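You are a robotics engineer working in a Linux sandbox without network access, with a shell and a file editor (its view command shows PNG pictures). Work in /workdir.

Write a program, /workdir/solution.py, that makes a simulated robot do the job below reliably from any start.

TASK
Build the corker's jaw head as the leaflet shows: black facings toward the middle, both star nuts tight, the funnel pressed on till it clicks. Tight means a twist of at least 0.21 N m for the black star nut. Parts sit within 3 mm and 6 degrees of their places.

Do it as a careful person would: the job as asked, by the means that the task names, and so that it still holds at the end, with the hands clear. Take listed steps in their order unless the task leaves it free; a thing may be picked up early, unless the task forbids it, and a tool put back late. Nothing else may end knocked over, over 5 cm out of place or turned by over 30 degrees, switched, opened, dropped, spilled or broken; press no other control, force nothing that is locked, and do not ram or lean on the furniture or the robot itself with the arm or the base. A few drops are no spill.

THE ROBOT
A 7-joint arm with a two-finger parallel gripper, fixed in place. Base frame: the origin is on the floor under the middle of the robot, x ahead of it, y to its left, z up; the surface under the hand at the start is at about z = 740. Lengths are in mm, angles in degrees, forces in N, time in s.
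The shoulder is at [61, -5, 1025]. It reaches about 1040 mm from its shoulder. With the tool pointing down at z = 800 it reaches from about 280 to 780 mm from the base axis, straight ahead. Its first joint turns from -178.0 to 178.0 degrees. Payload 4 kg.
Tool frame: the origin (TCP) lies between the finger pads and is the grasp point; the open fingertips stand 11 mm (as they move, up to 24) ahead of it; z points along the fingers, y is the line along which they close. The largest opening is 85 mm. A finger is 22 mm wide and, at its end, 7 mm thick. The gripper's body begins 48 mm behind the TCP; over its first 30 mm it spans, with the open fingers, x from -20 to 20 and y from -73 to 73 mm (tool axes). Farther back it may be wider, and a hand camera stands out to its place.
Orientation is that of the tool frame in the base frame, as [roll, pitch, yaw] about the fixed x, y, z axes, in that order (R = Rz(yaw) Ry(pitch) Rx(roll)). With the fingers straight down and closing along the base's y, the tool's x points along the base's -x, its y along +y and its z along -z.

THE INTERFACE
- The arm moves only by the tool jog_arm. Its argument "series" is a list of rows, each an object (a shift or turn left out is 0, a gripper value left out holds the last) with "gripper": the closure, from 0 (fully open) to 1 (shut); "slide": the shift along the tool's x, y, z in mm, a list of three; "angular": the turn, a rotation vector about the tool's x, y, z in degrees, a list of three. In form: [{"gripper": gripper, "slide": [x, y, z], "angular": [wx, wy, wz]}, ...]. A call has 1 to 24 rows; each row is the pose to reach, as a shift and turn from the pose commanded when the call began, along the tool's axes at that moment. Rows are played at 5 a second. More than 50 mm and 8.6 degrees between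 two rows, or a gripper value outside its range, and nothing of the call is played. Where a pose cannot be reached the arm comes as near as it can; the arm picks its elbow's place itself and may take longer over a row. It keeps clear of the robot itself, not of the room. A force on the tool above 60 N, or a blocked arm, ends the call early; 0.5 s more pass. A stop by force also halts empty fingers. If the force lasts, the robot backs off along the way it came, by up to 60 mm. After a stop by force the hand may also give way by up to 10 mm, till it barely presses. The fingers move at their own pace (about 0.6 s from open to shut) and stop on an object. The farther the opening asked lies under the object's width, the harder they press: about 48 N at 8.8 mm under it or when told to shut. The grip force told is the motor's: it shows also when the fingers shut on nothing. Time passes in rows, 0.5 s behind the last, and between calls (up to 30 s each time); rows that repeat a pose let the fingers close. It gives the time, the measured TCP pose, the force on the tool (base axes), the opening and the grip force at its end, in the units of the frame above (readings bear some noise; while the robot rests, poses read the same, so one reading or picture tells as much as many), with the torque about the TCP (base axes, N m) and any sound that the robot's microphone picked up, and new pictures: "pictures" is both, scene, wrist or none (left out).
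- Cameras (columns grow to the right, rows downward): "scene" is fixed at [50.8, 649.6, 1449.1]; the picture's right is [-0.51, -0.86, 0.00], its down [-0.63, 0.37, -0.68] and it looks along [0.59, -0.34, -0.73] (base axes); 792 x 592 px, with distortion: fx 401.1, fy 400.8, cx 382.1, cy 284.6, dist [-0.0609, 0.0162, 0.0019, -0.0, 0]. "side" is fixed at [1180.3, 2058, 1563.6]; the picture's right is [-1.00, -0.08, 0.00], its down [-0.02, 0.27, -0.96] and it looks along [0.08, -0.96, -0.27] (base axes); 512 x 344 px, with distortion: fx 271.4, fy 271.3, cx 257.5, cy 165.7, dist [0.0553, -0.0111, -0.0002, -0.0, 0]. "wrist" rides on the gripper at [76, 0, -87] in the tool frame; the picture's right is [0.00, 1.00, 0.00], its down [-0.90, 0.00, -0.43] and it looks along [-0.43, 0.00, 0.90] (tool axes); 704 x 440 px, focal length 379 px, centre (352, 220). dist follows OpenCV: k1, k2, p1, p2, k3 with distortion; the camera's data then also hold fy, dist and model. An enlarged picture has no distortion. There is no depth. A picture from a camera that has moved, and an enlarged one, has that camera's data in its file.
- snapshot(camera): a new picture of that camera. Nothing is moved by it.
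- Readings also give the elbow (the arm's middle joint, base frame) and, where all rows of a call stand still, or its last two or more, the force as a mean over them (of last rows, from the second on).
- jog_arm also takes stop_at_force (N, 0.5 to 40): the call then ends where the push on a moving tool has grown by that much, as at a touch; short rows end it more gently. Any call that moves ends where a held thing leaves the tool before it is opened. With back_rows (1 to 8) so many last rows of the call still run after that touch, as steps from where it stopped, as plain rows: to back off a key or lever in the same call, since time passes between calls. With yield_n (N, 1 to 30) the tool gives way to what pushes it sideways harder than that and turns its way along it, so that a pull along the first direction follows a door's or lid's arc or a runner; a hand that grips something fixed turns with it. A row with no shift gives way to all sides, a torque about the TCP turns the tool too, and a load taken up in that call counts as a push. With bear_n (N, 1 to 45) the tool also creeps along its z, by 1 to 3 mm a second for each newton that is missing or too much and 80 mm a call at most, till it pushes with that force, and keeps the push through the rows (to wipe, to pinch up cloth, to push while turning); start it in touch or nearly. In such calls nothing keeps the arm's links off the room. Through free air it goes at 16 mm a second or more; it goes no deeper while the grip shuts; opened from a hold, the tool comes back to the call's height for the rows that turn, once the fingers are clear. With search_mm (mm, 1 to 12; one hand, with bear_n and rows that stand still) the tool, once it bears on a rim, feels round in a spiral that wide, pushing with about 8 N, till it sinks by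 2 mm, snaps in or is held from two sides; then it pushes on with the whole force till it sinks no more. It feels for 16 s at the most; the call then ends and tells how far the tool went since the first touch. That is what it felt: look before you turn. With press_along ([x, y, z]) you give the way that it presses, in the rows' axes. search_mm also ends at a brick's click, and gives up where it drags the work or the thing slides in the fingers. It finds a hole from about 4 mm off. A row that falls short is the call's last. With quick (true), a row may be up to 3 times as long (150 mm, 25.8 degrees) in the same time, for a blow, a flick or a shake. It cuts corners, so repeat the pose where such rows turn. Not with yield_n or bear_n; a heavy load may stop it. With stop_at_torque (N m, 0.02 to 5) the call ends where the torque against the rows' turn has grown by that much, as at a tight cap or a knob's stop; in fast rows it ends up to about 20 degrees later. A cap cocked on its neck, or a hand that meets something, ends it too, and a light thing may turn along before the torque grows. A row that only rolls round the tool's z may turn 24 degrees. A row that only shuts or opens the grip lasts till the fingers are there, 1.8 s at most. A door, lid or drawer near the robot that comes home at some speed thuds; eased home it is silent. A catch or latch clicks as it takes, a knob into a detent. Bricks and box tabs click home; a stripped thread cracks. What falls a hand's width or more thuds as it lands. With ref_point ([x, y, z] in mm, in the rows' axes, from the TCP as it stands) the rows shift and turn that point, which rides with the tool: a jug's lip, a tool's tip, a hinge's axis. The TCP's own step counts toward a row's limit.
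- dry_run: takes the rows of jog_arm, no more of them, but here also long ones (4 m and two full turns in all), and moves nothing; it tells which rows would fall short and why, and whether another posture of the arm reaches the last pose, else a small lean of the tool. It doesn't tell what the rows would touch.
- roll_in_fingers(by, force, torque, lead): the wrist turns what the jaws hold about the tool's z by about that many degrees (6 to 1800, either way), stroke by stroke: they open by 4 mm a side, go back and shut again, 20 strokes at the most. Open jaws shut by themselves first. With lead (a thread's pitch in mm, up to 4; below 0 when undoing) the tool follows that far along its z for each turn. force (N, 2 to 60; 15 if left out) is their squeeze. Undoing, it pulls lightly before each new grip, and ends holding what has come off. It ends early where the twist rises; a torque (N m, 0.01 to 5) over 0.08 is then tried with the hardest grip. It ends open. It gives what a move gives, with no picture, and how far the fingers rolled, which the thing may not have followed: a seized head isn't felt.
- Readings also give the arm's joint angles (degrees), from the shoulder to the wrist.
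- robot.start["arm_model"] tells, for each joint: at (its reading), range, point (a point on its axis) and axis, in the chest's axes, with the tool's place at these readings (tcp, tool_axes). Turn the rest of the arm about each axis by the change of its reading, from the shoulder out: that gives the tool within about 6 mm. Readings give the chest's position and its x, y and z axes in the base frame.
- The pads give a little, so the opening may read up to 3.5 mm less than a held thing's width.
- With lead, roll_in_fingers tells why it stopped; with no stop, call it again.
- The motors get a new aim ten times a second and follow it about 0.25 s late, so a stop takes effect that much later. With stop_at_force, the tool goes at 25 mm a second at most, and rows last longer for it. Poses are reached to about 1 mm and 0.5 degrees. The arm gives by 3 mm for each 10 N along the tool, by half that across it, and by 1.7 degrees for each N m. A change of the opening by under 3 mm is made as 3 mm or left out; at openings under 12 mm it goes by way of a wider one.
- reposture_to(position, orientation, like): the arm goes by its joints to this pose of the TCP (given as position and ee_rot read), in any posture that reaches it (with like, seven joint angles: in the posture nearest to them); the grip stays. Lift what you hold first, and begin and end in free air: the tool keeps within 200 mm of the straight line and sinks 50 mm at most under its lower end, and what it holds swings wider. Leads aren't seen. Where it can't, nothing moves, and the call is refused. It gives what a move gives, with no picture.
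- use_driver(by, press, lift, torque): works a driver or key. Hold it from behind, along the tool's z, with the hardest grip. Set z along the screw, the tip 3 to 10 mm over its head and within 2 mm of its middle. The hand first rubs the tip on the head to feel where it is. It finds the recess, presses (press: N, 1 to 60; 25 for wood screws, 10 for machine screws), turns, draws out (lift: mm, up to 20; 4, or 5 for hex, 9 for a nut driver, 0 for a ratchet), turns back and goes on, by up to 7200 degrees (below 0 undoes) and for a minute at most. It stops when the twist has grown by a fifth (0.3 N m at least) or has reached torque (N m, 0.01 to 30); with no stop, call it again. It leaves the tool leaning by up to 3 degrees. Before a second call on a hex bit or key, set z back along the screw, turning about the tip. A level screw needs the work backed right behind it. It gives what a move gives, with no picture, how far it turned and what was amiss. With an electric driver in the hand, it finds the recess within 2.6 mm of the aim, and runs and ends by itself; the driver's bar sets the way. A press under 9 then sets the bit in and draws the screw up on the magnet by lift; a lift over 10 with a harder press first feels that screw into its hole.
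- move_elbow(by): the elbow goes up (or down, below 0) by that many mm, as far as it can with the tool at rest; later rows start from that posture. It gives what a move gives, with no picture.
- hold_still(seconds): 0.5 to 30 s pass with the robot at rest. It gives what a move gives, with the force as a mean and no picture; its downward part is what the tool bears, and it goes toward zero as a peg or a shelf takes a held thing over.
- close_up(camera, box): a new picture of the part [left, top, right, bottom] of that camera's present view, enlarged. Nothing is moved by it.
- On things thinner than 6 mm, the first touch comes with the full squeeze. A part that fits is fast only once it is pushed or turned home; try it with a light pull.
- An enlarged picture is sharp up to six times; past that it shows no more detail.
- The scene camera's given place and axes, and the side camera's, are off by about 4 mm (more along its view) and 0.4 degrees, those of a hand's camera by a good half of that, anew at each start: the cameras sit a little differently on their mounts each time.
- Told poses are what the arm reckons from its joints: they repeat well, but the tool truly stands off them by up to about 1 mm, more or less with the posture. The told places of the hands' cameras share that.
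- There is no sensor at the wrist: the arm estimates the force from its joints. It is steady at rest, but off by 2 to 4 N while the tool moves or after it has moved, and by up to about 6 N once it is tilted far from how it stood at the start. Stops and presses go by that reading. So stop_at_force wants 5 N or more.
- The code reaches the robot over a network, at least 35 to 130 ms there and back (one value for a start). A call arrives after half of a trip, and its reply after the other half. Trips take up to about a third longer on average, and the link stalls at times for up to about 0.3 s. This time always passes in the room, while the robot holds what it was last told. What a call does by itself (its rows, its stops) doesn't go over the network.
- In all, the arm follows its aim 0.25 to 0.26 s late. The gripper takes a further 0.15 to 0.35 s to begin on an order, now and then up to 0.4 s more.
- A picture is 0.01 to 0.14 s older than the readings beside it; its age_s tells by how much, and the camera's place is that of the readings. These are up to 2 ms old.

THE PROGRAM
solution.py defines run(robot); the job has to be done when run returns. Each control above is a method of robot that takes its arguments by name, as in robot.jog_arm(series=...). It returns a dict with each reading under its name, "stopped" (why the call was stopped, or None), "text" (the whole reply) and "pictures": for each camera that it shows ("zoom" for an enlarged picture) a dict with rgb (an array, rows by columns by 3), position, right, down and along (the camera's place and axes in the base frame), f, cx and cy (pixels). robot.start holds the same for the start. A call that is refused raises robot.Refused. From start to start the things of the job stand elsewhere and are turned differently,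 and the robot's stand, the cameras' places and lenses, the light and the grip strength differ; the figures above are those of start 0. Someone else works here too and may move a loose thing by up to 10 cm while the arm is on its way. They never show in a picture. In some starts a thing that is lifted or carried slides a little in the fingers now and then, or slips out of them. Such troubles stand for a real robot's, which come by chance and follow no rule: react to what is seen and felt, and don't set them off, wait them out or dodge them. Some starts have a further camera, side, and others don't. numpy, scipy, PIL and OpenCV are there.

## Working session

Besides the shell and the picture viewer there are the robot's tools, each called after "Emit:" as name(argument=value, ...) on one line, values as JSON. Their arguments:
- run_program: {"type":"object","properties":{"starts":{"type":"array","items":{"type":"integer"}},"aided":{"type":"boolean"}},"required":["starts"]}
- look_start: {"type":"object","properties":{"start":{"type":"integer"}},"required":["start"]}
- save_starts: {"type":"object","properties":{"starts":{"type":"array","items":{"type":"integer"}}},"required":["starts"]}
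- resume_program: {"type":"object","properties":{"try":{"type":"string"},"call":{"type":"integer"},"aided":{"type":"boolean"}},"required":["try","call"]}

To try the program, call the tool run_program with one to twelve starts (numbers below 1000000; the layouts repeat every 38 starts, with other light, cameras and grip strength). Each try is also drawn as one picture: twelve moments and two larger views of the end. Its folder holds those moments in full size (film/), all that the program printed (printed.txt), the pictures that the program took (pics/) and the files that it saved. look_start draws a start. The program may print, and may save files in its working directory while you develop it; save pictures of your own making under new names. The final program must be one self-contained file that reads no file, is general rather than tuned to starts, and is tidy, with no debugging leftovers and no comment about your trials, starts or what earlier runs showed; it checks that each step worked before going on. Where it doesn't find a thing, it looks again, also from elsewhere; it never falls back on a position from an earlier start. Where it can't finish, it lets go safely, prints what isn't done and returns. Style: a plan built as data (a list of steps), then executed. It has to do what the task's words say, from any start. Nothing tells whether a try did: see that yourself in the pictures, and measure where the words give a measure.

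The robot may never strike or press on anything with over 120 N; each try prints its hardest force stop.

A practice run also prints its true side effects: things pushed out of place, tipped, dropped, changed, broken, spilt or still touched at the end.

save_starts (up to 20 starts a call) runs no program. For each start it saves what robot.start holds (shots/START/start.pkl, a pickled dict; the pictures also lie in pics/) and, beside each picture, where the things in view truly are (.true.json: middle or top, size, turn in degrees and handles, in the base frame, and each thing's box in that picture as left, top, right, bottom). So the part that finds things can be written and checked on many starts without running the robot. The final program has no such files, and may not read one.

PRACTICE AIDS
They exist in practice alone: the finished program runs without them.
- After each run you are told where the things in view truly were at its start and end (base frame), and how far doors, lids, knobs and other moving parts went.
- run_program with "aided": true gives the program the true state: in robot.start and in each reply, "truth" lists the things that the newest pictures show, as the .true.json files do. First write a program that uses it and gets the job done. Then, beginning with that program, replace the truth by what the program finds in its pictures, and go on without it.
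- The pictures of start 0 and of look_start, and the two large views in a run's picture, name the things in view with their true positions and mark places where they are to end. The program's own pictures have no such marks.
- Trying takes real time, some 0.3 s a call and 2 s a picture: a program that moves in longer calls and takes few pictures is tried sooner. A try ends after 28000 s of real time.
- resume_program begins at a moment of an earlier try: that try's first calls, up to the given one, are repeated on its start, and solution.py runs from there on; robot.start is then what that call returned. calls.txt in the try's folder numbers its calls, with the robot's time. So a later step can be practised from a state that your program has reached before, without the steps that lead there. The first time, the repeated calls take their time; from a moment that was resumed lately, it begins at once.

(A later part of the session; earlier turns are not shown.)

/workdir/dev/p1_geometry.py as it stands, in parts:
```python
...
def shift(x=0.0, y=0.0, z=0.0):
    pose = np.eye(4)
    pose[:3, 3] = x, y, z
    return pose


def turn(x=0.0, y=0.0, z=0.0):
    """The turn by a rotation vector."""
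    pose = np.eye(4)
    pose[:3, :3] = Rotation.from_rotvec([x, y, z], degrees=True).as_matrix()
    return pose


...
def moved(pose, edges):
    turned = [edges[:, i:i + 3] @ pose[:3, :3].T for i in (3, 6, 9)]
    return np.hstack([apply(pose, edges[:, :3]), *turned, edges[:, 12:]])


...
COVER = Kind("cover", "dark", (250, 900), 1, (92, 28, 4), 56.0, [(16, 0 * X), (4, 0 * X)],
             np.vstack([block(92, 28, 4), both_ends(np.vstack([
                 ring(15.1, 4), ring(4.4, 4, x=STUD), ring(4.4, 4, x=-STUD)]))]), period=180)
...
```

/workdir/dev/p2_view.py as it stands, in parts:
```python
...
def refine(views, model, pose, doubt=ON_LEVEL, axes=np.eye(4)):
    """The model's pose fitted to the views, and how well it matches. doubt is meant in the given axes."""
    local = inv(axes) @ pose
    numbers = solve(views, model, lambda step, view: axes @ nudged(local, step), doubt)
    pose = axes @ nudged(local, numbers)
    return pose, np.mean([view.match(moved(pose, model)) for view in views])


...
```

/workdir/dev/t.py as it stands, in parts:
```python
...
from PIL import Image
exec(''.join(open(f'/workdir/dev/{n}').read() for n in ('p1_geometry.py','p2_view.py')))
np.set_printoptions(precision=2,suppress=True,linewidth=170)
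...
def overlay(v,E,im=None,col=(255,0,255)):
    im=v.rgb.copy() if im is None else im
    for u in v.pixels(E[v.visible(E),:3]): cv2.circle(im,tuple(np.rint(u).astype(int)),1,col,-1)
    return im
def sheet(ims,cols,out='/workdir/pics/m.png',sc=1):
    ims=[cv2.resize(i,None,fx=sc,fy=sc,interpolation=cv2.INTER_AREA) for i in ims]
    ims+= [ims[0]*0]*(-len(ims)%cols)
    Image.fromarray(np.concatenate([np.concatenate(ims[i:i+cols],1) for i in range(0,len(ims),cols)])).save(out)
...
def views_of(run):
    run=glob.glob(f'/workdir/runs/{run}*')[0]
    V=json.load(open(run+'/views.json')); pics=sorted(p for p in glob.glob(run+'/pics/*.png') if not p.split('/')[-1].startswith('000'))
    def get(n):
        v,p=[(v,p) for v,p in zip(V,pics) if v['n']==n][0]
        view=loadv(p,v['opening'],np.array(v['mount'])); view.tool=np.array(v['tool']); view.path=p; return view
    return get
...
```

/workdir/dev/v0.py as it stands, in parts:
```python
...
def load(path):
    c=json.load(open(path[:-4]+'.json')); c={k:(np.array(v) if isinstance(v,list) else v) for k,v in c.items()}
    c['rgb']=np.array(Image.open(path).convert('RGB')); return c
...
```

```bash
    def snap_funnel(self, step):
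        arm = self.arm
        if "snap" not in arm.heard:
            self.touch(step, 41)
            for force in (28, 45):
                if "snap" not in arm.heard:
                    self.press(force)
            if "snap" not in arm.heard:
                arm.play([shift(z=-0.3 * force) @ arm.aim for force in (15, 30, 40, 46, 50, 53, 53)])
                arm.ease()
            arm.open_to(60)
        if "snap" not in arm.heard:
            raise Trouble("the funnel does not click")

    # ---- steps and their repair

    def prepare(self, _):
        self.bench.find_housing()
        self.bench.calibrate()
        self.bench.survey()

    def back_off(self):
        self.arm.ease()
        self.arm.rise(max(self.arm.aim[2, 3] + 30, self.bench.table + 125))

    def regroup(self, step, attempt):
        """After a trouble: finds out where the part is, and returns whether that is its seat."""
        arm, bench = self.arm, self.bench
        if arm.held:
            if attempt % 2 == 0:
                self.picker.set_down()
            return False
        if not bench.missing([step.kind]) or arm.let_go_at is None:
            return False
        if norm(arm.let_go_at[:2] - self.seat(step)[:2, 3]) < 25 and self.seated(step, 8 * bool(step.fasten)):
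            return True
        bench.look_round(arm.let_go_at, step.kind)
        return False

    def build(self, step, attempt):
        arm = self.arm
        if attempt == 0 or not self.regroup(step, attempt):
            if not arm.held:
                self.picker.fetch(step)
            self.sight(step)
            if not self.well_held(step):
                self.back_off()
                self.picker.set_down()
                raise Trouble(f"the {step.kind.name} slid in the fingers")
            getattr(self, step.put)(step)
        if step.fasten:
            getattr(self, step.fasten)(step)
        if not self.seated(step):
            raise Trouble(f"the {step.kind.name} is not seen on its seat")

    def persist(self, action):
        """Calls action(attempt) until it ends without a trouble."""
        for attempt in range(TRIES):
            try:
                if attempt:
                    self.back_off()
                return action(attempt)
            except Trouble as trouble:
                last = trouble
        raise GiveUp(last)

    def carry_out(self, plan):
        self.persist(self.prepare)
        for step in plan:
            self.arm.let_go_at = None
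            self.persist(partial(self.build, step))
            self.bench.wanted[step.kind] -= 1
            self.done.append(step)

    def withdraw(self, _):
        """Sets down what is still held and takes the hand well clear."""
        self.back_off()
        if self.arm.held:
            self.picker.set_down()
        self.bench.visit(480, 0, 260, 0)


def run(robot):
    builder = Builder(robot)
    try:
        builder.carry_out(PLAN)
    except GiveUp as reason:
        left = ", ".join(step.name for step in PLAN if step not in builder.done)
        print(f"Stopped because {reason}. Not done: {left}.")
    try:
        builder.persist(builder.withdraw)
    except GiveUp as reason:
        print(f"The hand is not clear because {reason}.")
E
rm p5_job.py
sed -i 's/^from dataclasses import dataclass$/from dataclasses import dataclass, replace/; s/^from functools import cached_property$/from functools import cached_property, partial/' p1_geometry.py
sed -i 's/p5_job.py/p5_pick.py p6_job.py/' mk.sh
cat > dbg.py <<'E'

# ======================= development only =======================
import json as _json, time as _time
np.set_printoptions(precision=2, suppress=True, linewidth=200)
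_log = open('log.txt', 'w', buffering=1)
def _f(x):
    if isinstance(x, np.ndarray) and x.shape == (4, 4): return str(P6(x))
    if isinstance(x, (np.ndarray, float, np.floating)): return str(np.round(x, 2))
    if isinstance(x, (Kind, Step)): return x.name
    if isinstance(x, Thing): return x.kind.name + _f(x.pose)
    if isinstance(x, Grasp): return f'G{_f(x.tool)} w{x.width} o{x.opening:.0f} {x.final}'
    if isinstance(x, View): return f'v{x.n}'
    if isinstance(x, (tuple, list)): return ' '.join(map(_f, x))
    return str(x)
def L(*a): print(*map(_f, a), file=_log)
def P6(p):
    return np.r_[p[:3, 3], heading(p[:, 0]), np.degrees(np.arccos(np.clip(p[2, 2], -1, 1)))].round(1)
class _Spy:
    def __init__(s, robot): s._r = robot; s.start = robot.start; s.Refused = robot.Refused; s.n = 0; s.pic = 0
    def __getattr__(s, name):
        def call(**kw):
            r = getattr(s._r, name)(**kw); s.n += 1
            if name in ('snapshot', 'close_up'):
                s.pic += 1; s.truth = r.get('truth', []); return r
            extra = [l for l in r['text'].split('\n') if not l.startswith(('time', 'position', 'ee_rot', 'force:', 'ft_t', 'width', 'gripper_f', 'joint', 'elbow', 'chest', 'mean force')) and 'stops so far' not in l]
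            o = {k: v for k, v in kw.items() if k != 'series'}
            L('   .', s.n, name[:4], len(kw.get('series', [])), str(o or ''), str(r['position']), str(r['ee_rot']), 'F', str(r['force']), 'T', r['ft_torque'][2], 'w', r['width'], r['gripper_force'], 't', int(r['time']), 'q', str([int(q) for q in r['joint angles']]), ' | '.join(e[:120] for e in extra))
            return r
        return call
_views = []
_view_of = Arm.view_of
def view_of(self, reading, name):
    v = _view_of(self, reading, name); v.n = self.robot.n
    _views.append(dict(n=v.n, name=name, tool=v.tool.tolist(), opening=v.opening, mount=self.mount.tolist(),
                       truth=[[t['name'], *t['centre'], t['yaw'], t['tilt']] for t in reading.get('truth', [])]))
    _json.dump(_views, open('views.json', 'w')); return v
Arm.view_of = view_of
_fit_part = fit_part
def fit_part(view, kind, *a):
    r = _fit_part(view, kind, *a); L('  fit', view, kind, r); return r
_refine = refine
_loud = [0]
def refine(views, model, pose, *a, **k):
    r = _refine(views, model, pose, *a, **k)
    if model is HOUSING_EDGES: L('  housing', views[0], (r[0] - pose)[:3, 3], r[1])
    elif _loud[0]: _loud[0] -= 1; L('  ref', views[0], (r[0] - pose)[:3, 3], turn_of(r[0] @ inv(pose)), r[1])
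    return r
def _trace(cls, name, after=lambda self, r, *a: r, loud=0):
    old = getattr(cls, name)
    def new(self, *a, **k):
        _loud[0] = loud
        r = old(self, *a, **k); L('  ' + name, after(self, r, *a)); return r
    setattr(cls, name, new)
_trace(Bench, 'calibrate', lambda s, r: (s.housing, s.arm.mount[:3, 3], turn_of(s.arm.mount)))
_trace(Picker, 'plan_grasp'); _trace(Picker, 'setting_place')
_trace(Builder, 'in_fingers', lambda s, r, v, k, e: ((inv(v.tool) @ r - inv(v.tool) @ e)[:3, 3], turn_of(inv(v.tool) @ r @ inv(e) @ v.tool)), 1)
_trace(Builder, 'seated', loud=1)
for _n in ('off', 'touch', 'press', 'stroke', 'regroup'): _trace(Builder, _n)
_build = Builder.build
def build(self, step, attempt):
    L('STEP', step.name, attempt)
    _build(self, step, attempt)
Builder.build = build
def _trouble(self, *a):
    Exception.__init__(self, *a); L('TROUBLE', _spy[0].n, *a); print(_spy[0].n, *a)
Trouble.__init__ = _trouble
_spy = []
_run = run
def run(robot):
    t = _time.process_time(); s = _Spy(robot); _spy[:] = [s]; _run(s); L('END pics', s.pic, 'cpu', _time.process_time() - t)
E
./mk.sh && python3 - <<'E'
import os; os.chdir('/tmp')
exec(open('/workdir/solution.py').read())
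import pickle,time
class R: start=pickle.load(open('/workdir/shots/1/start.pkl','rb'))
b=Builder(R); B=b.bench; B.housing=shift(620,100,775); B.bare[:]=True
for st in (PLAN[0],PLAN[1],PLAN[5],PLAN[9],PLAN[10],PLAN[12]):
  k=st.kind
  for i in range(len(k.rests)):
    out=[]
    for yaw in (0,45,90,180):
        th=Thing(k,shift(560,-200,740)@turn(z=yaw)@k.rest(i)); B.things=[th]
        t=time.time(); g=b.picker.plan_grasp(st,th)
        held=Thing(k,Picker.squared(inv(g.tool)@th.pose)); b.arm.held=held; B.things=[]
        b.arm.reading={**b.arm.reading,'width':g.width}
        lean=np.degrees(np.arcsin(g.tool[2,0])); sp=b.picker.setting_place()
        out.append(f"{'F' if g.final else ''} w{g.width:.0f} l{lean:.0f} s{b.arm.spin_of(g.tool):.0f} >{setting_lean(held)[0]},{setting_lean(held)[1]:.0f} drop{Thing(k,sp@held.pose).span()[0]-740:.0f}")
    print(k.name,i,out,round(time.time()-t,1))
E
```

```text
outlet bush 0 ['F w23 l0 s5 >0,0 drop0', 'F w23 l0 s5 >0,0 drop0', 'F w23 l0 s5 >0,0 drop0', 'F w23 l0 s5 >0,0 drop0'] 0.1
outlet bush 1 [' w23 l-40 s-69 >0,50 drop8', ' w23 l50 s-26 >0,-40 drop7', ' w23 l5 s20 >1,5 drop0', ' w23 l-40 s-69 >0,50 drop8'] 0.0
jaw 0 ['F w18 l0 s19 >0,0 drop0', 'F w18 l0 s64 >0,0 drop0', 'F w18 l0 s-71 >0,0 drop0', 'F w18 l0 s20 >0,0 drop0'] 0.1
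jaw 1 [' w44 l-40 s-70 >0,50 drop1', ' w44 l5 s-25 >1,5 drop0', ' w44 l5 s20 >1,5 drop-0', ' w44 l50 s-71 >0,-40 drop0'] 0.1
jaw 2 [' w44 l50 s-71 >0,-40 drop0', ' w44 l50 s-26 >0,-40 drop0', ' w44 l50 s30 >0,-40 drop-0', ' w44 l-40 s-70 >0,50 drop1'] 0.1
jaw 3 [' w18 l5 s20 >1,5 drop0', ' w18 l-40 s64 >0,50 drop0', ' w18 l50 s-72 >0,-40 drop0', ' w18 l50 s30 >0,-40 drop0'] 0.1
jaw 4 [' w18 l50 s30 >0,-40 drop0', ' w18 l50 s66 >0,-40 drop0', ' w18 l-40 s-69 >0,50 drop0', ' w18 l5 s20 >1,5 drop0'] 0.1
jaw 5 [' w44 l-40 s-69 >1,50 drop3', ' w44 l50 s-26 >1,-40 drop2', ' w18 l-40 s-69 >1,50 drop0', ' w44 l-40 s-69 >1,50 drop3'] 0.1
spring 0 ['F w16 l0 s5 >0,0 drop0', 'F w16 l0 s5 >0,0 drop0', 'F w16 l0 s5 >0,0 drop0', 'F w16 l0 s5 >0,0 drop0'] 0.1
spring 1 [' w16 l-40 s-70 >0,50 drop4', ' w16 l50 s-26 >0,-40 drop2', ' w16 l5 s20 >1,5 drop0', ' w16 l-40 s-70 >0,50 drop4'] 0.0
cover 0 ['F w56 l0 s20 >0,0 drop0', 'F w56 l0 s65 >0,0 drop0', 'F w56 l0 s-70 >0,0 drop0', 'F w56 l0 s20 >0,0 drop0'] 0.0
cover 1 ['F w56 l0 s20 >0,0 drop0', 'F w56 l0 s65 >0,0 drop0', 'F w56 l0 s-70 >0,0 drop0', 'F w56 l0 s20 >0,0 drop0'] 0.0
star nut 0 ['F w30 l0 s20 >0,0 drop0', 'F w30 l0 s5 >0,0 drop0', 'F w30 l0 s-10 >0,0 drop0', 'F w30 l0 s20 >0,0 drop0'] 0.1
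star nut 1 [' w30 l50 s-26 >1,-40 drop1', ' w30 l50 s-26 >1,-40 drop2', ' w30 l50 s-26 >1,-40 drop1', ' w30 l50 s-26 >1,-40 drop1'] 0.1
star nut 2 [' w30 l-40 s-69 >0,50 drop3', ' w30 l5 s-25 >1,5 drop0', ' w30 l5 s20 >1,5 drop0', ' w30 l50 s-72 >0,-40 drop2'] 0.0
star nut 3 [' w30 l5 s20 >1,5 drop0', ' w30 l-40 s63 >0,50 drop3', ' w30 l50 s-72 >0,-40 drop2', ' w30 l5 s20 >1,5 drop0'] 0.0
funnel 0 ['F w50 l0 s5 >0,0 drop0', 'F w50 l0 s5 >0,0 drop0', 'F w50 l0 s5 >0,0 drop0', 'F w50 l0 s5 >0,0 drop0'] 0.1
funnel 1 [' w50 l-25 s-69 >0,41 drop0', ' w50 l-15 s-25 >0,51 drop0', ' w50 l-15 s19 >0,51 drop0', ' w50 l40 s-72 >0,-26 drop0'] 0.0
funnel 2 [' w50 l50 s-26 >1,-40 drop0', ' w50 l50 s-26 >1,-40 drop0', ' w50 l50 s-26 >1,-40 drop0', ' w50 l50 s-26 >1,-40 drop0'] 0.1<string>:908: RuntimeWarning: overflow encountered in multiply
```

Emit:
run_program(starts=[2,4,5,6,7,8,9,10,11,12,13,14], aided=true)

```text
start 2: the program ran to its end; ended at 1136 s after 1129 calls; force stops 0; side effects: none; picture: runs/021_start2/film.png
truly, at the start (base frame, mm): outlet bush middle [699.0, 350.0, 746.0], turned 33.0 degrees; brass corker jaw middle [570.0, 305.0, 755.0], turned 159.0 degrees; red jaw spring middle [809.0, 54.0, 754.0], turned 147.0 degrees; brass corker jaw middle [634.0, 224.0, 755.0], turned 171.0 degrees; red jaw spring middle [715.0, -62.0, 754.0], turned -60.0 degrees; brass corker jaw middle [734.0, 58.0, 755.0], turned -120.0 degrees; red jaw spring middle [681.0, -259.0, 754.0], turned -80.0 degrees; brass corker jaw middle [768.0, 180.0, 755.0], turned 124.0 degrees; red jaw spring middle [751.0, -306.0, 754.0], turned -169.0 degrees; jaw cover middle [591.0, -175.0, 756.0], turned -108.0 degrees; black star nut middle [746.0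, -13.0, 748.0], turned -155.0 degrees; black star nut middle [695.0, -160.0, 748.0], turned -52.0 degrees; cork guide funnel middle [477.0, 362.0, 757.0], turned 25.0 degrees; jaw housing middle [620.0, 50.0, 776.0], turned -90.0 degrees
truly, at the end (base frame, mm): brass corker jaw middle [641.0, 58.0, 776.0], turned -91.0 degrees; brass corker jaw middle [610.0, 72.0, 776.0], turned 0.0 degrees; red jaw spring middle [659.0, 58.0, 775.0], turned -46.0 degrees; red jaw spring middle [610.0, 90.0, 775.0], turned -137.0 degrees; brass corker jaw middle [628.0, 27.0, 776.0], turned -180.0 degrees; jaw cover middle [628.0, -2.0, 804.0], turned 143.0 degrees; black star nut middle [746.0, -13.0, 748.0], turned -155.0 degrees; cork guide funnel middle [477.0, 362.0, 757.0], turned 25.0 degrees; jaw housing middle [619.0, 49.0, 776.0], turned -90.0 degrees; plate rest middle [591.0, -175.0, 746.0], turned -108.0 degrees
310 the cover slipped out of the fingers
445 no cover was found that can be taken
576 no cover was found that can be taken
720 no cover was found that can be taken
858 no cover was found that can be taken
988 no cover was found that can be taken
1127 no cover was found that can be taken
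Stopped because no cover was found that can be taken. Not done: cover on the studs, star nut 1 tight, star nut 2 tight, funnel clicked into the cover.

start 4: the program ran to its end; ended at 824 s after 390 calls; force stops 0; side effects: none; picture: runs/021_start4/film.png
truly, at the start (base frame, mm): outlet bush middle [472.0, 123.0, 746.0], turned 127.0 degrees; brass corker jaw middle [391.0, 66.0, 755.0], turned 116.0 degrees; red jaw spring middle [463.0, -91.0, 754.0], turned -152.0 degrees; brass corker jaw middle [560.0, 223.0, 755.0], turned 8.0 degrees; brass corker jaw middle [402.0, -41.0, 755.0], turned 17.0 degrees; red jaw spring middle [542.0, -262.0, 754.0], turned -107.0 degrees; brass corker jaw middle [379.0, 230.0, 755.0], turned 101.0 degrees; red jaw spring middle [578.0, -326.0, 754.0], turned -27.0 degrees; jaw cover middle [669.0, -253.0, 756.0], turned -79.0 degrees; black star nut middle [550.0, -187.0, 748.0], turned -115.0 degrees; cork guide funnel middle [653.0, 191.0, 757.0], turned 103.0 degrees; jaw housing middle [570.0, 0.0, 776.0], turned -90.0 degrees
truly, at the end (base frame, mm): outlet bush middle [570.0, 0.0, 755.0], turned 106.0 degrees; brass corker jaw middle [592.0, 9.0, 776.0], turned -91.0 degrees; red jaw spring middle [610.0, 8.0, 775.0], turned -148.0 degrees; brass corker jaw middle [579.0, -22.0, 776.0], turned 180.0 degrees; brass corker jaw middle [561.0, 22.0, 776.0], turned -1.0 degrees; red jaw spring middle [531.0, -9.0, 775.0], turned -82.0 degrees; brass corker jaw middle [548.0, -9.0, 776.0], turned 89.0 degrees; jaw cover middle [570.0, 0.0, 795.0], turned -90.0 degrees; black star nut middle [569.0, -76.0, 807.0], turned -12.0 degrees; black star nut middle [571.0, 76.0, 807.0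], turned 78.0 degrees; cork guide funnel middle [570.0, 0.0, 810.0], turned 89.0 degrees; jaw housing middle [570.0, 0.0, 776.0], turned -90.0 degrees; plate rest middle [669.0, -253.0, 746.0], turned -79.0 degrees; leaflet middle [880.0, -15.0, 873.0], turned -76.0 degrees

start 5: the program ran to its end; ended at 878 s after 437 calls; force stops 0; side effects: none; picture: runs/021_start5/film.png
truly, at the start (base frame, mm): outlet bush middle [707.0, 9.0, 746.0], turned -88.0 degrees; brass corker jaw middle [330.0, 196.0, 755.0], turned -60.0 degrees; red jaw spring middle [406.0, -135.0, 754.0], turned -149.0 degrees; brass corker jaw middle [732.0, 152.0, 755.0], turned -12.0 degrees; red jaw spring middle [511.0, -444.0, 754.0], turned -19.0 degrees; brass corker jaw middle [581.0, 163.0, 755.0], turned 131.0 degrees; red jaw spring middle [632.0, -360.0, 754.0], turned 85.0 degrees; brass corker jaw middle [687.0, 66.0, 755.0], turned 140.0 degrees; red jaw spring middle [448.0, -184.0, 754.0], turned -108.0 degrees; jaw cover middle [695.0, -242.0, 756.0], turned -128.0 degrees; black star nut middle [450.0, -60.0, 748.0], turned 123.0 degrees; black star nut middle [475.0, -374.0, 748.0], turned 103.0 degrees; cork guide funnel middle [436.0, 59.0, 757.0], turned -6.0 degrees; jaw housing middle [570.0, 0.0, 776.0], turned -90.0 degrees
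truly, at the end (base frame, mm): outlet bush middle [570.0, 0.0, 755.0], turned -49.0 degrees; brass corker jaw middle [592.0, 10.0, 776.0], turned -90.0 degrees; red jaw spring middle [610.0, 9.0, 775.0], turned -133.0 degrees; brass corker jaw middle [579.0, -22.0, 776.0], turned 180.0 degrees; red jaw spring middle [529.0, -9.0, 775.0], turned -6.0 degrees; brass corker jaw middle [560.0, 23.0, 776.0], turned 0.0 degrees; brass corker jaw middle [547.0, -8.0, 776.0], turned 90.0 degrees; jaw cover middle [570.0, 1.0, 795.0], turned 90.0 degrees; black star nut middle [570.0, 76.0, 807.0], turned -39.0 degrees; black star nut middle [569.0, -76.0, 807.0], turned -39.0 degrees; cork guide funnel middle [570.0, 1.0, 810.0], turned -9.0 degrees; jaw housing middle [570.0, 0.0, 776.0], turned -90.0 degrees; plate rest middle [695.0, -242.0, 746.0], turned -128.0 degrees

start 6: the program ran to its end; ended at 950 s after 493 calls; force stops 0; side effects: none; picture: runs/021_start6/film.png
truly, at the start (base frame, mm): outlet bush middle [354.0, 373.0, 746.0], turned 117.0 degrees; brass corker jaw middle [769.0, 107.0, 755.0], turned 60.0 degrees; red jaw spring middle [577.0, -293.0, 754.0], turned -20.0 degrees; brass corker jaw middle [764.0, 235.0, 755.0], turned -83.0 degrees; red jaw spring middle [606.0, 257.0, 754.0], turned -101.0 degrees; brass corker jaw middle [415.0, 314.0, 755.0], turned 16.0 degrees; red jaw spring middle [762.0, 32.0, 754.0], turned 147.0 degrees; brass corker jaw middle [746.0, 370.0, 755.0], turned 61.0 degrees; red jaw spring middle [509.0, 158.0, 754.0], turned 28.0 degrees; jaw cover middle [640.0, -178.0, 756.0], turned -90.0 degrees; black star nut middle [556.0, -159.0, 748.0], turned 124.0 degrees; black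 star nut middle [515.0, -56.0, 748.0], turned 84.0 degrees; cork guide funnel middle [445.0, 162.0, 757.0], turned 81.0 degrees; plate rest middle [640.0, -178.0, 746.0], turned -90.0 degrees
truly, at the end (base frame, mm): outlet bush middle [620.0, 100.0, 755.0], turned 71.0 degrees; brass corker jaw middle [611.0, 122.0, 776.0], turned 0.0 degrees; brass corker jaw middle [598.0, 91.0, 776.0], turned 90.0 degrees; red jaw spring middle [580.0, 91.0, 775.0], turned -115.0 degrees; brass corker jaw middle [642.0, 109.0, 776.0], turned -91.0 degrees; brass corker jaw middle [629.0, 77.0, 776.0], turned -180.0 degrees; red jaw spring middle [659.0, 108.0, 775.0], turned 14.0 degrees; jaw cover middle [620.0, 100.0, 795.0], turned -90.0 degrees; black star nut middle [620.0, 24.0, 807.0], turned -39.0 degrees; black star nut middle [621.0, 175.0, 807.0], turned -37.0 degrees; cork guide funnel middle [620.0, 100.0, 810.0], turned 64.0 degrees; jaw housing middle [620.0, 100.0, 776.0], turned -90.0 degrees; plate rest middle [640.0, -178.0, 746.0], turned -90.0 degrees
100 the outlet bush slipped out of the fingers
358 the cover is not seen on its seat

start 7: the program ran to its end; ended at 853 s after 418 calls; force stops 0; side effects: none; picture: runs/021_start7/film.png
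truly, at the start (base frame, mm): outlet bush middle [627.0, 401.0, 746.0], turned -17.0 degrees; brass corker jaw middle [674.0, 277.0, 755.0], turned -77.0 degrees; red jaw spring middle [426.0, 88.0, 754.0], turned 54.0 degrees; brass corker jaw middle [722.0, 173.0, 755.0], turned -79.0 degrees; red jaw spring middle [630.0, -265.0, 754.0], turned 91.0 degrees; brass corker jaw middle [506.0, 380.0, 755.0], turned -17.0 degrees; red jaw spring middle [666.0, -4.0, 754.0], turned 114.0 degrees; brass corker jaw middle [643.0, 525.0, 755.0], turned -122.0 degrees; red jaw spring middle [375.0, -264.0, 754.0], turned -30.0 degrees; jaw cover middle [636.0, -141.0, 756.0], turned -113.0 degrees; black star nut middle [370.0, -48.0, 748.0], turned 163.0 degrees; black star nut middle [422.0, -276.0, 748.0], turned 124.0 degrees; cork guide funnel middle [356.0, 477.0, 757.0], turned 89.0 degrees; plate rest middle [636.0, -141.0, 746.0], turned -113.0 degrees; jaw housing middle [570.0, 150.0, 776.0], turned -90.0 degrees
truly, at the end (base frame, mm): outlet bush middle [571.0, 150.0, 755.0], turned -45.0 degrees; brass corker jaw middle [561.0, 172.0, 776.0], turned -1.0 degrees; red jaw spring middle [610.0, 159.0, 775.0], turned 42.0 degrees; brass corker jaw middle [548.0, 141.0, 776.0], turned 90.0 degrees; brass corker jaw middle [593.0, 160.0, 776.0], turned -90.0 degrees; red jaw spring middle [531.0, 142.0, 775.0], turned 107.0 degrees; brass corker jaw middle [580.0, 128.0, 776.0], turned 180.0 degrees; jaw cover middle [570.0, 151.0, 795.0], turned 90.0 degrees; black star nut middle [571.0, 226.0, 807.0], turned 24.0 degrees; black star nut middle [570.0, 74.0, 807.0], turned 22.0 degrees; cork guide funnel middle [570.0, 151.0, 810.0], turned 45.0 degrees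; jaw housing middle [570.0, 150.0, 776.0], turned -90.0 degrees; plate rest middle [637.0, -141.0, 746.0], turned -113.0 degrees

start 8: the program ran to its end; ended at 879 s after 449 calls; force stops 0; side effects: none; picture: runs/021_start8/film.png
truly, at the start (base frame, mm): outlet bush middle [566.0, 29.0, 746.0], turned -164.0 degrees; brass corker jaw middle [716.0, 339.0, 755.0], turned -28.0 degrees; red jaw spring middle [476.0, -152.0, 754.0], turned 76.0 degrees; brass corker jaw middle [699.0, 547.0, 755.0], turned -37.0 degrees; red jaw spring middle [577.0, -57.0, 754.0], turned -127.0 degrees; brass corker jaw middle [529.0, 465.0, 755.0], turned 58.0 degrees; red jaw spring middle [500.0, -9.0, 754.0], turned -158.0 degrees; brass corker jaw middle [452.0, 228.0, 755.0], turned 123.0 degrees; red jaw spring middle [692.0, 200.0, 754.0], turned 26.0 degrees; jaw cover middle [658.0, -51.0, 756.0], turned -83.0 degrees; black star nut middle [742.0, -35.0, 748.0], turned 45.0 degrees; black star nut middle [569.0, -124.0, 748.0], turned 80.0 degrees; cork guide funnel middle [432.0, 343.0, 757.0], turned -22.0 degrees; plate rest middle [658.0, -51.0, 746.0], turned -83.0 degrees; jaw housing middle [570.0, 200.0, 776.0], turned -90.0 degrees
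truly, at the end (base frame, mm): outlet bush middle [571.0, 200.0, 755.0], turned -153.0 degrees; brass corker jaw middle [548.0, 191.0, 776.0], turned 90.0 degrees; red jaw spring middle [610.0, 208.0, 775.0], turned 102.0 degrees; brass corker jaw middle [580.0, 178.0, 776.0], turned 180.0 degrees; red jaw spring middle [531.0, 191.0, 775.0], turned -124.0 degrees; brass corker jaw middle [561.0, 222.0, 776.0], turned 0.0 degrees; brass corker jaw middle [593.0, 209.0, 776.0], turned -90.0 degrees; red jaw spring middle [580.0, 160.0, 775.0], turned 95.0 degrees; jaw cover middle [571.0, 200.0, 795.0], turned -90.0 degrees; black star nut middle [571.0, 124.0, 807.0], turned -99.0 degrees; black star nut middle [571.0, 276.0, 807.0], turned -37.0 degrees; cork guide funnel middle [571.0, 200.0, 810.0], turned -54.0 degrees; plate rest middle [658.0, -51.0, 746.0], turned -83.0 degrees; jaw housing middle [571.0, 200.0, 776.0], turned -90.0 degrees

start 9: the program ran to its end; ended at 929 s after 438 calls; force stops 0; side effects: none; picture: runs/021_start9/film.png
truly, at the start (base frame, mm): outlet bush middle [721.0, 70.0, 746.0], turned 19.0 degrees; brass corker jaw middle [336.0, 222.0, 755.0], turned 132.0 degrees; red jaw spring middle [450.0, 137.0, 754.0], turned -152.0 degrees; brass corker jaw middle [638.0, 354.0, 755.0], turned -133.0 degrees; red jaw spring middle [672.0, 66.0, 754.0], turned -128.0 degrees; brass corker jaw middle [722.0, 366.0, 755.0], turned 31.0 degrees; red jaw spring middle [742.0, 227.0, 754.0], turned 99.0 degrees; brass corker jaw middle [555.0, 298.0, 755.0], turned -161.0 degrees; red jaw spring middle [653.0, -39.0, 754.0], turned -50.0 degrees; jaw cover middle [629.0, -165.0, 756.0], turned -89.0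 degrees; black star nut middle [717.0, -85.0, 748.0], turned 70.0 degrees; black star nut middle [438.0, 65.0, 748.0], turned 122.0 degrees; cork guide funnel middle [445.0, 364.0, 757.0], turned -93.0 degrees; jaw housing middle [570.0, 100.0, 776.0], turned -90.0 degrees; leaflet middle [889.0, 130.0, 873.0], turned -90.0 degrees; plate rest middle [629.0, -165.0, 746.0], turned -89.0 degrees
truly, at the end (base frame, mm): outlet bush middle [570.0, 100.0, 755.0], turned 15.0 degrees; brass corker jaw middle [592.0, 108.0, 776.0], turned -91.0 degrees; red jaw spring middle [530.0, 91.0, 775.0], turned 95.0 degrees; brass corker jaw middle [547.0, 91.0, 776.0], turned 89.0 degrees; brass corker jaw middle [579.0, 77.0, 776.0], turned 180.0 degrees; brass corker jaw middle [561.0, 122.0, 776.0], turned -1.0 degrees; red jaw spring middle [609.0, 108.0, 775.0], turned -73.0 degrees; jaw cover middle [570.0, 100.0, 795.0], turned -90.0 degrees; black star nut middle [569.0, 24.0, 807.0], turned 59.0 degrees; black star nut middle [570.0, 176.0, 807.0], turned -37.0 degrees; cork guide funnel middle [570.0, 100.0, 810.0], turned -131.0 degrees; jaw housing middle [570.0, 100.0, 776.0], turned -90.0 degrees; plate rest middle [629.0, -165.0, 746.0], turned -89.0 degrees
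199 the spring slid in the fingers

start 10: the program ran to its end; ended at 839 s after 405 calls; force stops 0; side effects: none; picture: runs/021_start10/film.png
truly, at the start (base frame, mm): outlet bush middle [508.0, -79.0, 746.0], turned -31.0 degrees; brass corker jaw middle [674.0, 177.0, 755.0], turned 16.0 degrees; red jaw spring middle [457.0, -185.0, 754.0], turned -74.0 degrees; brass corker jaw middle [417.0, 27.0, 755.0], turned 78.0 degrees; red jaw spring middle [728.0, -1.0, 754.0], turned -17.0 degrees; brass corker jaw middle [398.0, 150.0, 755.0], turned -122.0 degrees; red jaw spring middle [470.0, -236.0, 754.0], turned -17.0 degrees; brass corker jaw middle [592.0, 334.0, 755.0], turned -24.0 degrees; red jaw spring middle [411.0, -307.0, 754.0], turned 46.0 degrees; jaw cover middle [616.0, -238.0, 756.0], turned -100.0 degrees; black star nut middle [702.0, -99.0, 748.0], turned -169.0 degrees; black star nut middle [464.0, -291.0, 748.0], turned -142.0 degrees; cork guide funnel middle [592.0, 228.0, 757.0], turned 157.0 degrees; jaw housing middle [570.0, 50.0, 776.0], turned -90.0 degrees
truly, at the end (base frame, mm): outlet bush middle [571.0, 49.0, 755.0], turned -86.0 degrees; brass corker jaw middle [579.0, 27.0, 776.0], turned 179.0 degrees; red jaw spring middle [610.0, 58.0, 775.0], turned -46.0 degrees; brass corker jaw middle [592.0, 59.0, 776.0], turned -91.0 degrees; brass corker jaw middle [561.0, 72.0, 776.0], turned 0.0 degrees; red jaw spring middle [530.0, 40.0, 775.0], turned 2.0 degrees; brass corker jaw middle [548.0, 40.0, 776.0], turned 89.0 degrees; jaw cover middle [570.0, 50.0, 795.0], turned -90.0 degrees; black star nut middle [569.0, -27.0, 807.0], turned 18.0 degrees; black star nut middle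 [571.0, 125.0, 807.0], turned 78.0 degrees; cork guide funnel middle [570.0, 50.0, 810.0], turned 134.0 degrees; jaw housing middle [570.0, 49.0, 776.0], turned -91.0 degrees; plate rest middle [616.0, -238.0, 746.0], turned -100.0 degrees

start 11: the program ran to its end; ended at 918 s after 448 calls; force stops 0; side effects: none; picture: runs/021_start11/film.png
truly, at the start (base frame, mm): outlet bush middle [674.0, 526.0, 746.0], turned 165.0 degrees; brass corker jaw middle [434.0, 457.0, 755.0], turned 130.0 degrees; red jaw spring middle [471.0, 203.0, 754.0], turned -49.0 degrees; brass corker jaw middle [603.0, 407.0, 755.0], turned -118.0 degrees; red jaw spring middle [681.0, 210.0, 754.0], turned 144.0 degrees; brass corker jaw middle [603.0, 515.0, 755.0], turned -25.0 degrees; red jaw spring middle [733.0, -127.0, 754.0], turned -38.0 degrees; brass corker jaw middle [645.0, 303.0, 755.0], turned -126.0 degrees; red jaw spring middle [695.0, 109.0, 754.0], turned -149.0 degrees; jaw cover middle [659.0, -98.0, 756.0], turned -94.0 degrees; black star nut middle [494.0, -55.0, 748.0], turned 11.0 degrees; black star nut middle [436.0, -279.0, 748.0], turned 175.0 degrees; cork guide funnel middle [687.0, 383.0, 757.0], turned -177.0 degrees; jaw housing middle [570.0, 150.0, 776.0], turned -90.0 degrees
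truly, at the end (base frame, mm): outlet bush middle [571.0, 150.0, 755.0], turned 135.0 degrees; brass corker jaw middle [592.0, 159.0, 776.0], turned -90.0 degrees; red jaw spring middle [609.0, 158.0, 775.0], turned -80.0 degrees; brass corker jaw middle [548.0, 141.0, 776.0], turned 89.0 degrees; red jaw spring middle [530.0, 141.0, 775.0], turned 116.0 degrees; brass corker jaw middle [579.0, 127.0, 776.0], turned 180.0 degrees; brass corker jaw middle [562.0, 172.0, 776.0], turned 0.0 degrees; jaw cover middle [571.0, 149.0, 795.0], turned -90.0 degrees; black star nut middle [571.0, 226.0, 807.0], turned -158.0 degrees; black star nut middle [570.0, 74.0, 807.0], turned 20.0 degrees; cork guide funnel middle [571.0, 149.0, 810.0], turned 150.0 degrees; jaw housing middle [570.0, 150.0, 776.0], turned -90.0 degrees; plate rest middle [659.0, -98.0, 746.0], turned -94.0 degrees

start 12: the program ran to its end; ended at 1077 s after 634 calls; force stops 0; side effects: none; picture: runs/021_start12/film.png
truly, at the start (base frame, mm): outlet bush middle [676.0, 29.0, 746.0], turned -135.0 degrees; brass corker jaw middle [595.0, 338.0, 755.0], turned -52.0 degrees; red jaw spring middle [672.0, 107.0, 754.0], turned -145.0 degrees; brass corker jaw middle [762.0, 200.0, 755.0], turned 165.0 degrees; red jaw spring middle [529.0, -360.0, 754.0], turned -160.0 degrees; brass corker jaw middle [702.0, -42.0, 755.0], turned 69.0 degrees; red jaw spring middle [438.0, -276.0, 754.0], turned -29.0 degrees; brass corker jaw middle [544.0, 237.0, 755.0], turned 160.0 degrees; red jaw spring middle [755.0, 47.0, 754.0], turned 147.0 degrees; jaw cover middle [620.0, -281.0, 756.0], turned -73.0 degrees; black star nut middle [460.0, 50.0, 748.0], turned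 143.0 degrees; black star nut middle [704.0, -216.0, 748.0], turned -92.0 degrees; cork guide funnel middle [328.0, 170.0, 757.0], turned -24.0 degrees; plate rest middle [620.0, -281.0, 746.0], turned -73.0 degrees; jaw housing middle [570.0, 0.0, 776.0], turned -90.0 degrees
truly, at the end (base frame, mm): outlet bush middle [571.0, 0.0, 755.0], turned -136.0 degrees; brass corker jaw middle [561.0, 22.0, 776.0], turned 0.0 degrees; red jaw spring middle [531.0, -9.0, 775.0], turned -69.0 degrees; brass corker jaw middle [580.0, -22.0, 776.0], turned 180.0 degrees; brass corker jaw middle [548.0, -9.0, 776.0], turned 90.0 degrees; red jaw spring middle [610.0, 9.0, 775.0], turned 6.0 degrees; brass corker jaw middle [593.0, 9.0, 776.0], turned -90.0 degrees; jaw cover middle [570.0, 1.0, 795.0], turned -90.0 degrees; black star nut middle [571.0, 76.0, 807.0], turned -38.0 degrees; black star nut middle [571.0, -76.0, 807.0], turned 139.0 degrees; cork guide funnel middle [570.0, 1.0, 810.0], turned -49.0 degrees; jaw housing middle [571.0, 0.0, 776.0], turned -90.0 degrees; plate rest middle [619.0, -282.0, 746.0], turned -74.0 degrees
232 the spring slipped out of the fingers
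285 the spring slipped out of the fingers
366 the cover slipped out of the fingers
393 the cover is not seen on its seat
499 no cover was found that can be taken

start 13: the program ran to its end; ended at 1110 s after 1012 calls; force stops 0; side effects: none; picture: runs/021_start13/film.png
truly, at the start (base frame, mm): outlet bush middle [621.0, 272.0, 746.0], turned 85.0 degrees; brass corker jaw middle [501.0, 317.0, 755.0], turned -76.0 degrees; red jaw spring middle [525.0, -48.0, 754.0], turned -8.0 degrees; brass corker jaw middle [703.0, 429.0, 755.0], turned -98.0 degrees; red jaw spring middle [703.0, -45.0, 754.0], turned 52.0 degrees; brass corker jaw middle [691.0, 38.0, 755.0], turned -176.0 degrees; red jaw spring middle [487.0, -102.0, 754.0], turned -144.0 degrees; brass corker jaw middle [693.0, 219.0, 755.0], turned 150.0 degrees; red jaw spring middle [421.0, 208.0, 754.0], turned 9.0 degrees; jaw cover middle [605.0, -128.0, 756.0], turned -75.0 degrees; black star nut middle [569.0, -308.0, 748.0], turned 105.0 degrees; black star nut middle [449.0, -221.0, 748.0], turned -151.0 degrees; cork guide funnel middle [654.0, 332.0, 757.0], turned -173.0 degrees; jaw housing middle [570.0, 100.0, 776.0], turned -90.0 degrees; plate rest middle [605.0, -128.0, 746.0], turned -75.0 degrees
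truly, at the end (base frame, mm): outlet bush middle [571.0, 100.0, 755.0], turned 56.0 degrees; brass corker jaw middle [592.0, 109.0, 776.0], turned -91.0 degrees; red jaw spring middle [530.0, 91.0, 775.0], turned 16.0 degrees; brass corker jaw middle [579.0, 78.0, 776.0], turned -180.0 degrees; brass corker jaw middle [561.0, 122.0, 776.0], turned 0.0 degrees; brass corker jaw middle [548.0, 91.0, 776.0], turned 90.0 degrees; red jaw spring middle [610.0, 109.0, 775.0], turned -5.0 degrees; jaw cover middle [570.0, 100.0, 795.0], turned -90.0 degrees; black star nut middle [569.0, -308.0, 748.0], turned 105.0 degrees; black star nut middle [449.0, -221.0, 748.0], turned -151.0 degrees; cork guide funnel middle [654.0, 332.0, 757.0], turned -173.0 degrees; jaw housing middle [570.0, 100.0, 776.0], turned -90.0 degrees; plate rest middle [605.0, -128.0, 746.0], turned -75.0 degrees; leaflet middle [875.0, 131.0, 873.0], turned -80.0 degrees
158 the jaw slipped out of the fingers
319 the cover is not seen on its seat
435 no cover was found that can be taken
550 no cover was found that can be taken
666 no cover was found that can be taken
778 no cover was found that can be taken
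899 no cover was found that can be taken
1010 no cover was found that can be taken
Stopped because no cover was found that can be taken. Not done: cover on the studs, star nut 1 tight, star nut 2 tight, funnel clicked into the cover.

start 14: the program ran to its end; ended at 944 s after 454 calls; force stops 0; side effects: none; picture: runs/021_start14/film.png
truly, at the start (base frame, mm): outlet bush middle [709.0, 376.0, 746.0], turned -12.0 degrees; brass corker jaw middle [472.0, 391.0, 755.0], turned 157.0 degrees; red jaw spring middle [671.0, 56.0, 754.0], turned -33.0 degrees; brass corker jaw middle [741.0, 265.0, 755.0], turned 52.0 degrees; red jaw spring middle [596.0, -113.0, 754.0], turned 153.0 degrees; brass corker jaw middle [696.0, 117.0, 755.0], turned -118.0 degrees; red jaw spring middle [485.0, -194.0, 754.0], turned -133.0 degrees; brass corker jaw middle [360.0, 239.0, 755.0], turned 55.0 degrees; red jaw spring middle [791.0, 87.0, 754.0], turned -50.0 degrees; jaw cover middle [742.0, -123.0, 756.0], turned -112.0 degrees; black star nut middle [425.0, 96.0, 748.0], turned -109.0 degrees; black star nut middle [431.0, -28.0, 748.0], turned 52.0 degrees; cork guide funnel middle [544.0, 444.0, 757.0], turned -102.0 degrees; jaw housing middle [570.0, 150.0, 776.0], turned -90.0 degrees
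truly, at the end (base frame, mm): outlet bush middle [571.0, 150.0, 755.0], turned -31.0 degrees; brass corker jaw middle [561.0, 172.0, 776.0], turned 0.0 degrees; red jaw spring middle [531.0, 141.0, 775.0], turned -34.0 degrees; brass corker jaw middle [580.0, 128.0, 776.0], turned 180.0 degrees; brass corker jaw middle [549.0, 141.0, 776.0], turned 90.0 degrees; red jaw spring middle [610.0, 159.0, 775.0], turned -111.0 degrees; brass corker jaw middle [593.0, 159.0, 776.0], turned -90.0 degrees; jaw cover middle [571.0, 151.0, 795.0], turned 89.0 degrees; black star nut middle [570.0, 74.0, 807.0], turned -90.0 degrees; black star nut middle [571.0, 226.0, 807.0], turned -102.0 degrees; cork guide funnel middle [571.0, 151.0, 810.0], turned -152.0 degrees; jaw housing middle [571.0, 150.0, 776.0], turned -90.0 degrees; plate rest middle [742.0, -123.0, 746.0], turned -112.0 degrees
424 the funnel slid in the fingers
```

```bash
cd /workdir && cat > dev/tr.sh <<'E'
#!/bin/bash
# context of troubles: tr.sh RUN pattern before after [width]
for d in /workdir/runs/$1*; do grep -q "TROUBLE.*$2" $d/log.txt || continue; echo "== $(basename $d)"
sed -E 's/ q \[[^]]*\]//; s/ T -?[0-9.]+//; s/ +/ /g; s/stopped in //; s/; the commanded.*//' $d/log.txt | grep -m ${6:-4} -B$3 -A$4 "TROUBLE.*$2" | cut -c1-${5:-170}; done
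E
chmod +x dev/tr.sh; dev/tr.sh 021 slipped 4 0; ls -la --time-style=full-iso runs/021_start2/{log.txt,solution.py} | cut -c30-
```

```text
== 021_start12
 . 229 jog_ 1 [443.0, -278.2, 811.2] [179.9, 0.0, -20.1] F [-1.4, -0.3, -1.0] w 38.4 0.1 t 275 
 . 230 jog_ 12 {'stop_at_force': 10} [442.7, -278.1, 781.6] [179.9, 0.0, -20.1] F [0.6, 0.7, -1.0] w 38.4 0.1 t 278 
 . 231 jog_ 1 [442.7, -278.1, 781.7] [179.9, 0.0, -20.1] F [0.4, 0.7, -0.6] w 15.7 32.2 t 279 
 . 232 jog_ 3 [443.1, -278.0, 841.4] [179.8, -0.2, -20.1] F [1.2, 0.7, -0.6] w 6.7 0.2 t 280 row 3: the held thing left the tool
TROUBLE 232 the spring slipped out of the fingers
--
 . 282 jog_ 1 [668.6, 106.4, 809.8] [179.7, 0.1, 18.5] F [0.5, 0.9, 0.5] w 37.6 0.2 t 341 
 . 283 jog_ 12 {'stop_at_force': 10} [668.3, 106.2, 781.8] [-179.8, 0.1, 18.4] F [-0.8, 0.6, 0.6] w 37.6 0.0 t 344 
 . 284 jog_ 1 [668.3, 106.2, 781.8] [-179.8, 0.1, 18.4] F [-0.6, 0.9, 0.5] w 16.0 28.1 t 345 
 . 285 jog_ 3 [668.8, 106.5, 841.0] [-179.8, 0.0, 18.4] F [-1.5, 1.0, -0.8] w 7.7 0.0 t 346 row 3: the held thing left the tool
TROUBLE 285 the spring slipped out of the fingers
--
 . 363 jog_ 1 [620.1, -281.9, 801.0] [179.8, -0.1, -73.2] F [0.1, 0.0, -0.8] w 78.1 0.0 t 446 
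 . 364 jog_ 12 {'stop_at_force': 10} [620.2, -281.8, 771.8] [179.8, 0.0, -73.2] F [0.3, 0.0, 0.3] w 78.1 0.0 t 449 
 . 365 jog_ 1 [620.6, -281.2, 772.9] [-179.9, 0.0, -73.1] F [-1.0, -0.5, 1.7] w 56.0 34.7 t 450 
 . 366 jog_ 3 [620.3, -281.6, 832.3] [-180.0, 0.0, -73.2] F [0.3, 1.1, -0.9] w 47.2 0.1 t 452 row 3: the held thing left the tool
TROUBLE 366 the cover slipped out of the fingers
== 021_start13
 . 155 jog_ 1 [701.2, 425.2, 812.5] [179.9, -15.3, 81.9] F [-1.8, 0.3, 0.3] w 40.3 0.0 t 206 
 . 156 jog_ 16 {'stop_at_force': 10} [701.4, 424.4, 772.0] [180.0, -15.2, 81.9] F [-1.9, -0.4, 1.0] w 40.3 0.0 t 210 
 . 157 jog_ 1 [701.4, 424.5, 772.5] [180.0, -15.3, 81.9] F [-2.1, -0.3, 1.5] w 18.0 31.3 t 211 
 . 158 jog_ 3 [701.2, 424.8, 832.5] [180.0, -15.2, 81.9] F [-2.1, 0.1, 0.0] w 8.6 0.0 t 213 row 3: the held thing left the tool
TROUBLE 158 the jaw slipped out of the fingers
== 021_start2
 . 307 jog_ 1 [591.1, -173.7, 772.6] [-179.9, 0.1, 71.9] F [0.8, 0.7, 0.4] w 56.2 38.9 t 401 
 . 308 jog_ 3 [590.1, -173.9, 832.9] [-179.9, 0.1, 71.9] F [1.6, -1.1, -2.8] w 56.2 39.1 t 402 
 . 309 jog_ 1 [590.6, -174.2, 848.2] [-179.8, 0.1, 71.9] F [2.2, 0.2, -2.5] w 56.2 38.5 t 403 
 . 310 jog_ 21 [620.3, 14.7, 848.0] [-179.7, -0.2, -65.0] F [0.5, 0.7, 0.9] w 46.4 0.1 t 407 row 18: the held thing left the tool
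TROUBLE 310 the cover slipped out of the fingers
== 021_start6
 . 97 jog_ 16 {'stop_at_force': 10} [354.0, 374.7, 770.7] [180.0, 0.2, 28.2] F [-0.3, -0.2, 0.3] w 45.2 0.1 t 109 
 . 98 jog_ 1 [354.2, 374.8, 771.0] [180.0, 0.2, 28.2] F [-0.4, -0.2, 0.4] w 22.8 36.7 t 111 
 . 99 jog_ 3 [353.8, 374.3, 831.5] [-179.9, -0.1, 28.2] F [-0.1, 0.4, 1.3] w 22.8 36.4 t 112 
 . 100 jog_ 2 [353.9, 374.4, 858.0] [-179.8, -0.3, 28.2] F [-0.9, -0.8, -0.5] w 12.0 0.1 t 113 row 2: the held thing left the tool
TROUBLE 100 the outlet bush slipped out of the fingers
45 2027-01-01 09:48:40.052708888 +0000 runs/021_start2/log.txt
39 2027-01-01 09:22:56.057910768 +0000 runs/021_start2/solution.py
```

```bash
cd /workdir && dev/tr.sh 021 "not seen on" 2 0; dev/tr.sh 021 "slid" 14 0 | grep -v "^ \."; grep -h -B1 "  seated" runs/021*/log.txt | grep " ref" | awk '{print $NF}' | sort -n | head -20 | tr '\n' ' '
```

```text
== 021_start12
 ref v393 [ 0.26 -0.3 1.1 ] [0. 0. 0.1] 0.56
 seated False
TROUBLE 393 the cover is not seen on its seat
== 021_start13
 ref v319 [-0.15 -0.74 0.81] [0. 0. 0.32] 0.56
 seated False
TROUBLE 319 the cover is not seen on its seat
== 021_start6
 ref v358 [ 0.17 -0.92 1.26] [0. 0. 0.04] 0.58
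 seated False
TROUBLE 358 the cover is not seen on its seat
== 021_start14
 ref v418 [ 1.06 -0.46 -1.53] [ 0.05 -1.9 -0. ] 0.23
 fit v418 funnel [572.6 148.9 817.3 -30.1 1.3] 0.86
 in_fingers [1.55 0.57 5.56] [ 0.19 1.26 -0. ]
 housing v418 [0.18 0.43 0. ] 0.26
 setting_place [712.1 100.9 788.8 -6.7 178.7]
TROUBLE 424 the funnel slid in the fingers
== 021_start9
 ref v192 [0.94 0.57 1.15] [ 0.1 -1.01 0. ] 0.74
 fit v192 spring [604.6 110.1 803.9 0. 15.1] 0.93
 in_fingers [-5.79 -0.71 8.07] [ 0.04 14.92 0.01]
 housing v192 [0.4 0.33 0. ] 0.58
 setting_place [707.5 131.3 786.1 -78. 165.1]
TROUBLE 199 the spring slid in the fingers
0.48 0.55 0.55 0.56 0.56 0.57 0.57 0.58 0.58 0.58 0.6 0.64 0.64 0.64 0.64 0.66 0.69 0.74 0.78 0.8 
```

```bash
cd /workdir && sed -i "s#('p1_geometry.py','p2_view.py')))#('p1_geometry.py','p2_view.py')))#" dev/t.py && cat > /tmp/a.py <<'E'
exec(open('/workdir/dev/t.py').read())
ims=[]
for s,n,c in ((13,319,(570,100,795)),(6,358,(620,100,795))):
    v=views_of(f'021_start{s}')(n); top=COVER.edges[COVER.edges[:,2]>2.5]
    p,sc=refine([v],top,shift(*c)@turn(z=90),(3,3,3,0,0,3)); print(sc)
    ims.append(overlay(v,moved(p,top)))
V=json.load(open('/workdir/runs/021_start2/views.json')); g=views_of('021_start2')
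ns=[v['n'] for v in V if v['n']>310][:3]; print(ns); print([t for t in [v for v in V if v['n']==ns[0]][0]['truth'] if 'cover' in t[0]])
ims+=[g(n).rgb for n in ns[:2]]
sheet(ims,2,sc=0.9)
E
python3 /tmp/a.py
```

```text
0.0
0.57600206
[315, 316, 317]
[['jaw cover', 628.0, -2.0, 804.0, 143.0, 18]]
```

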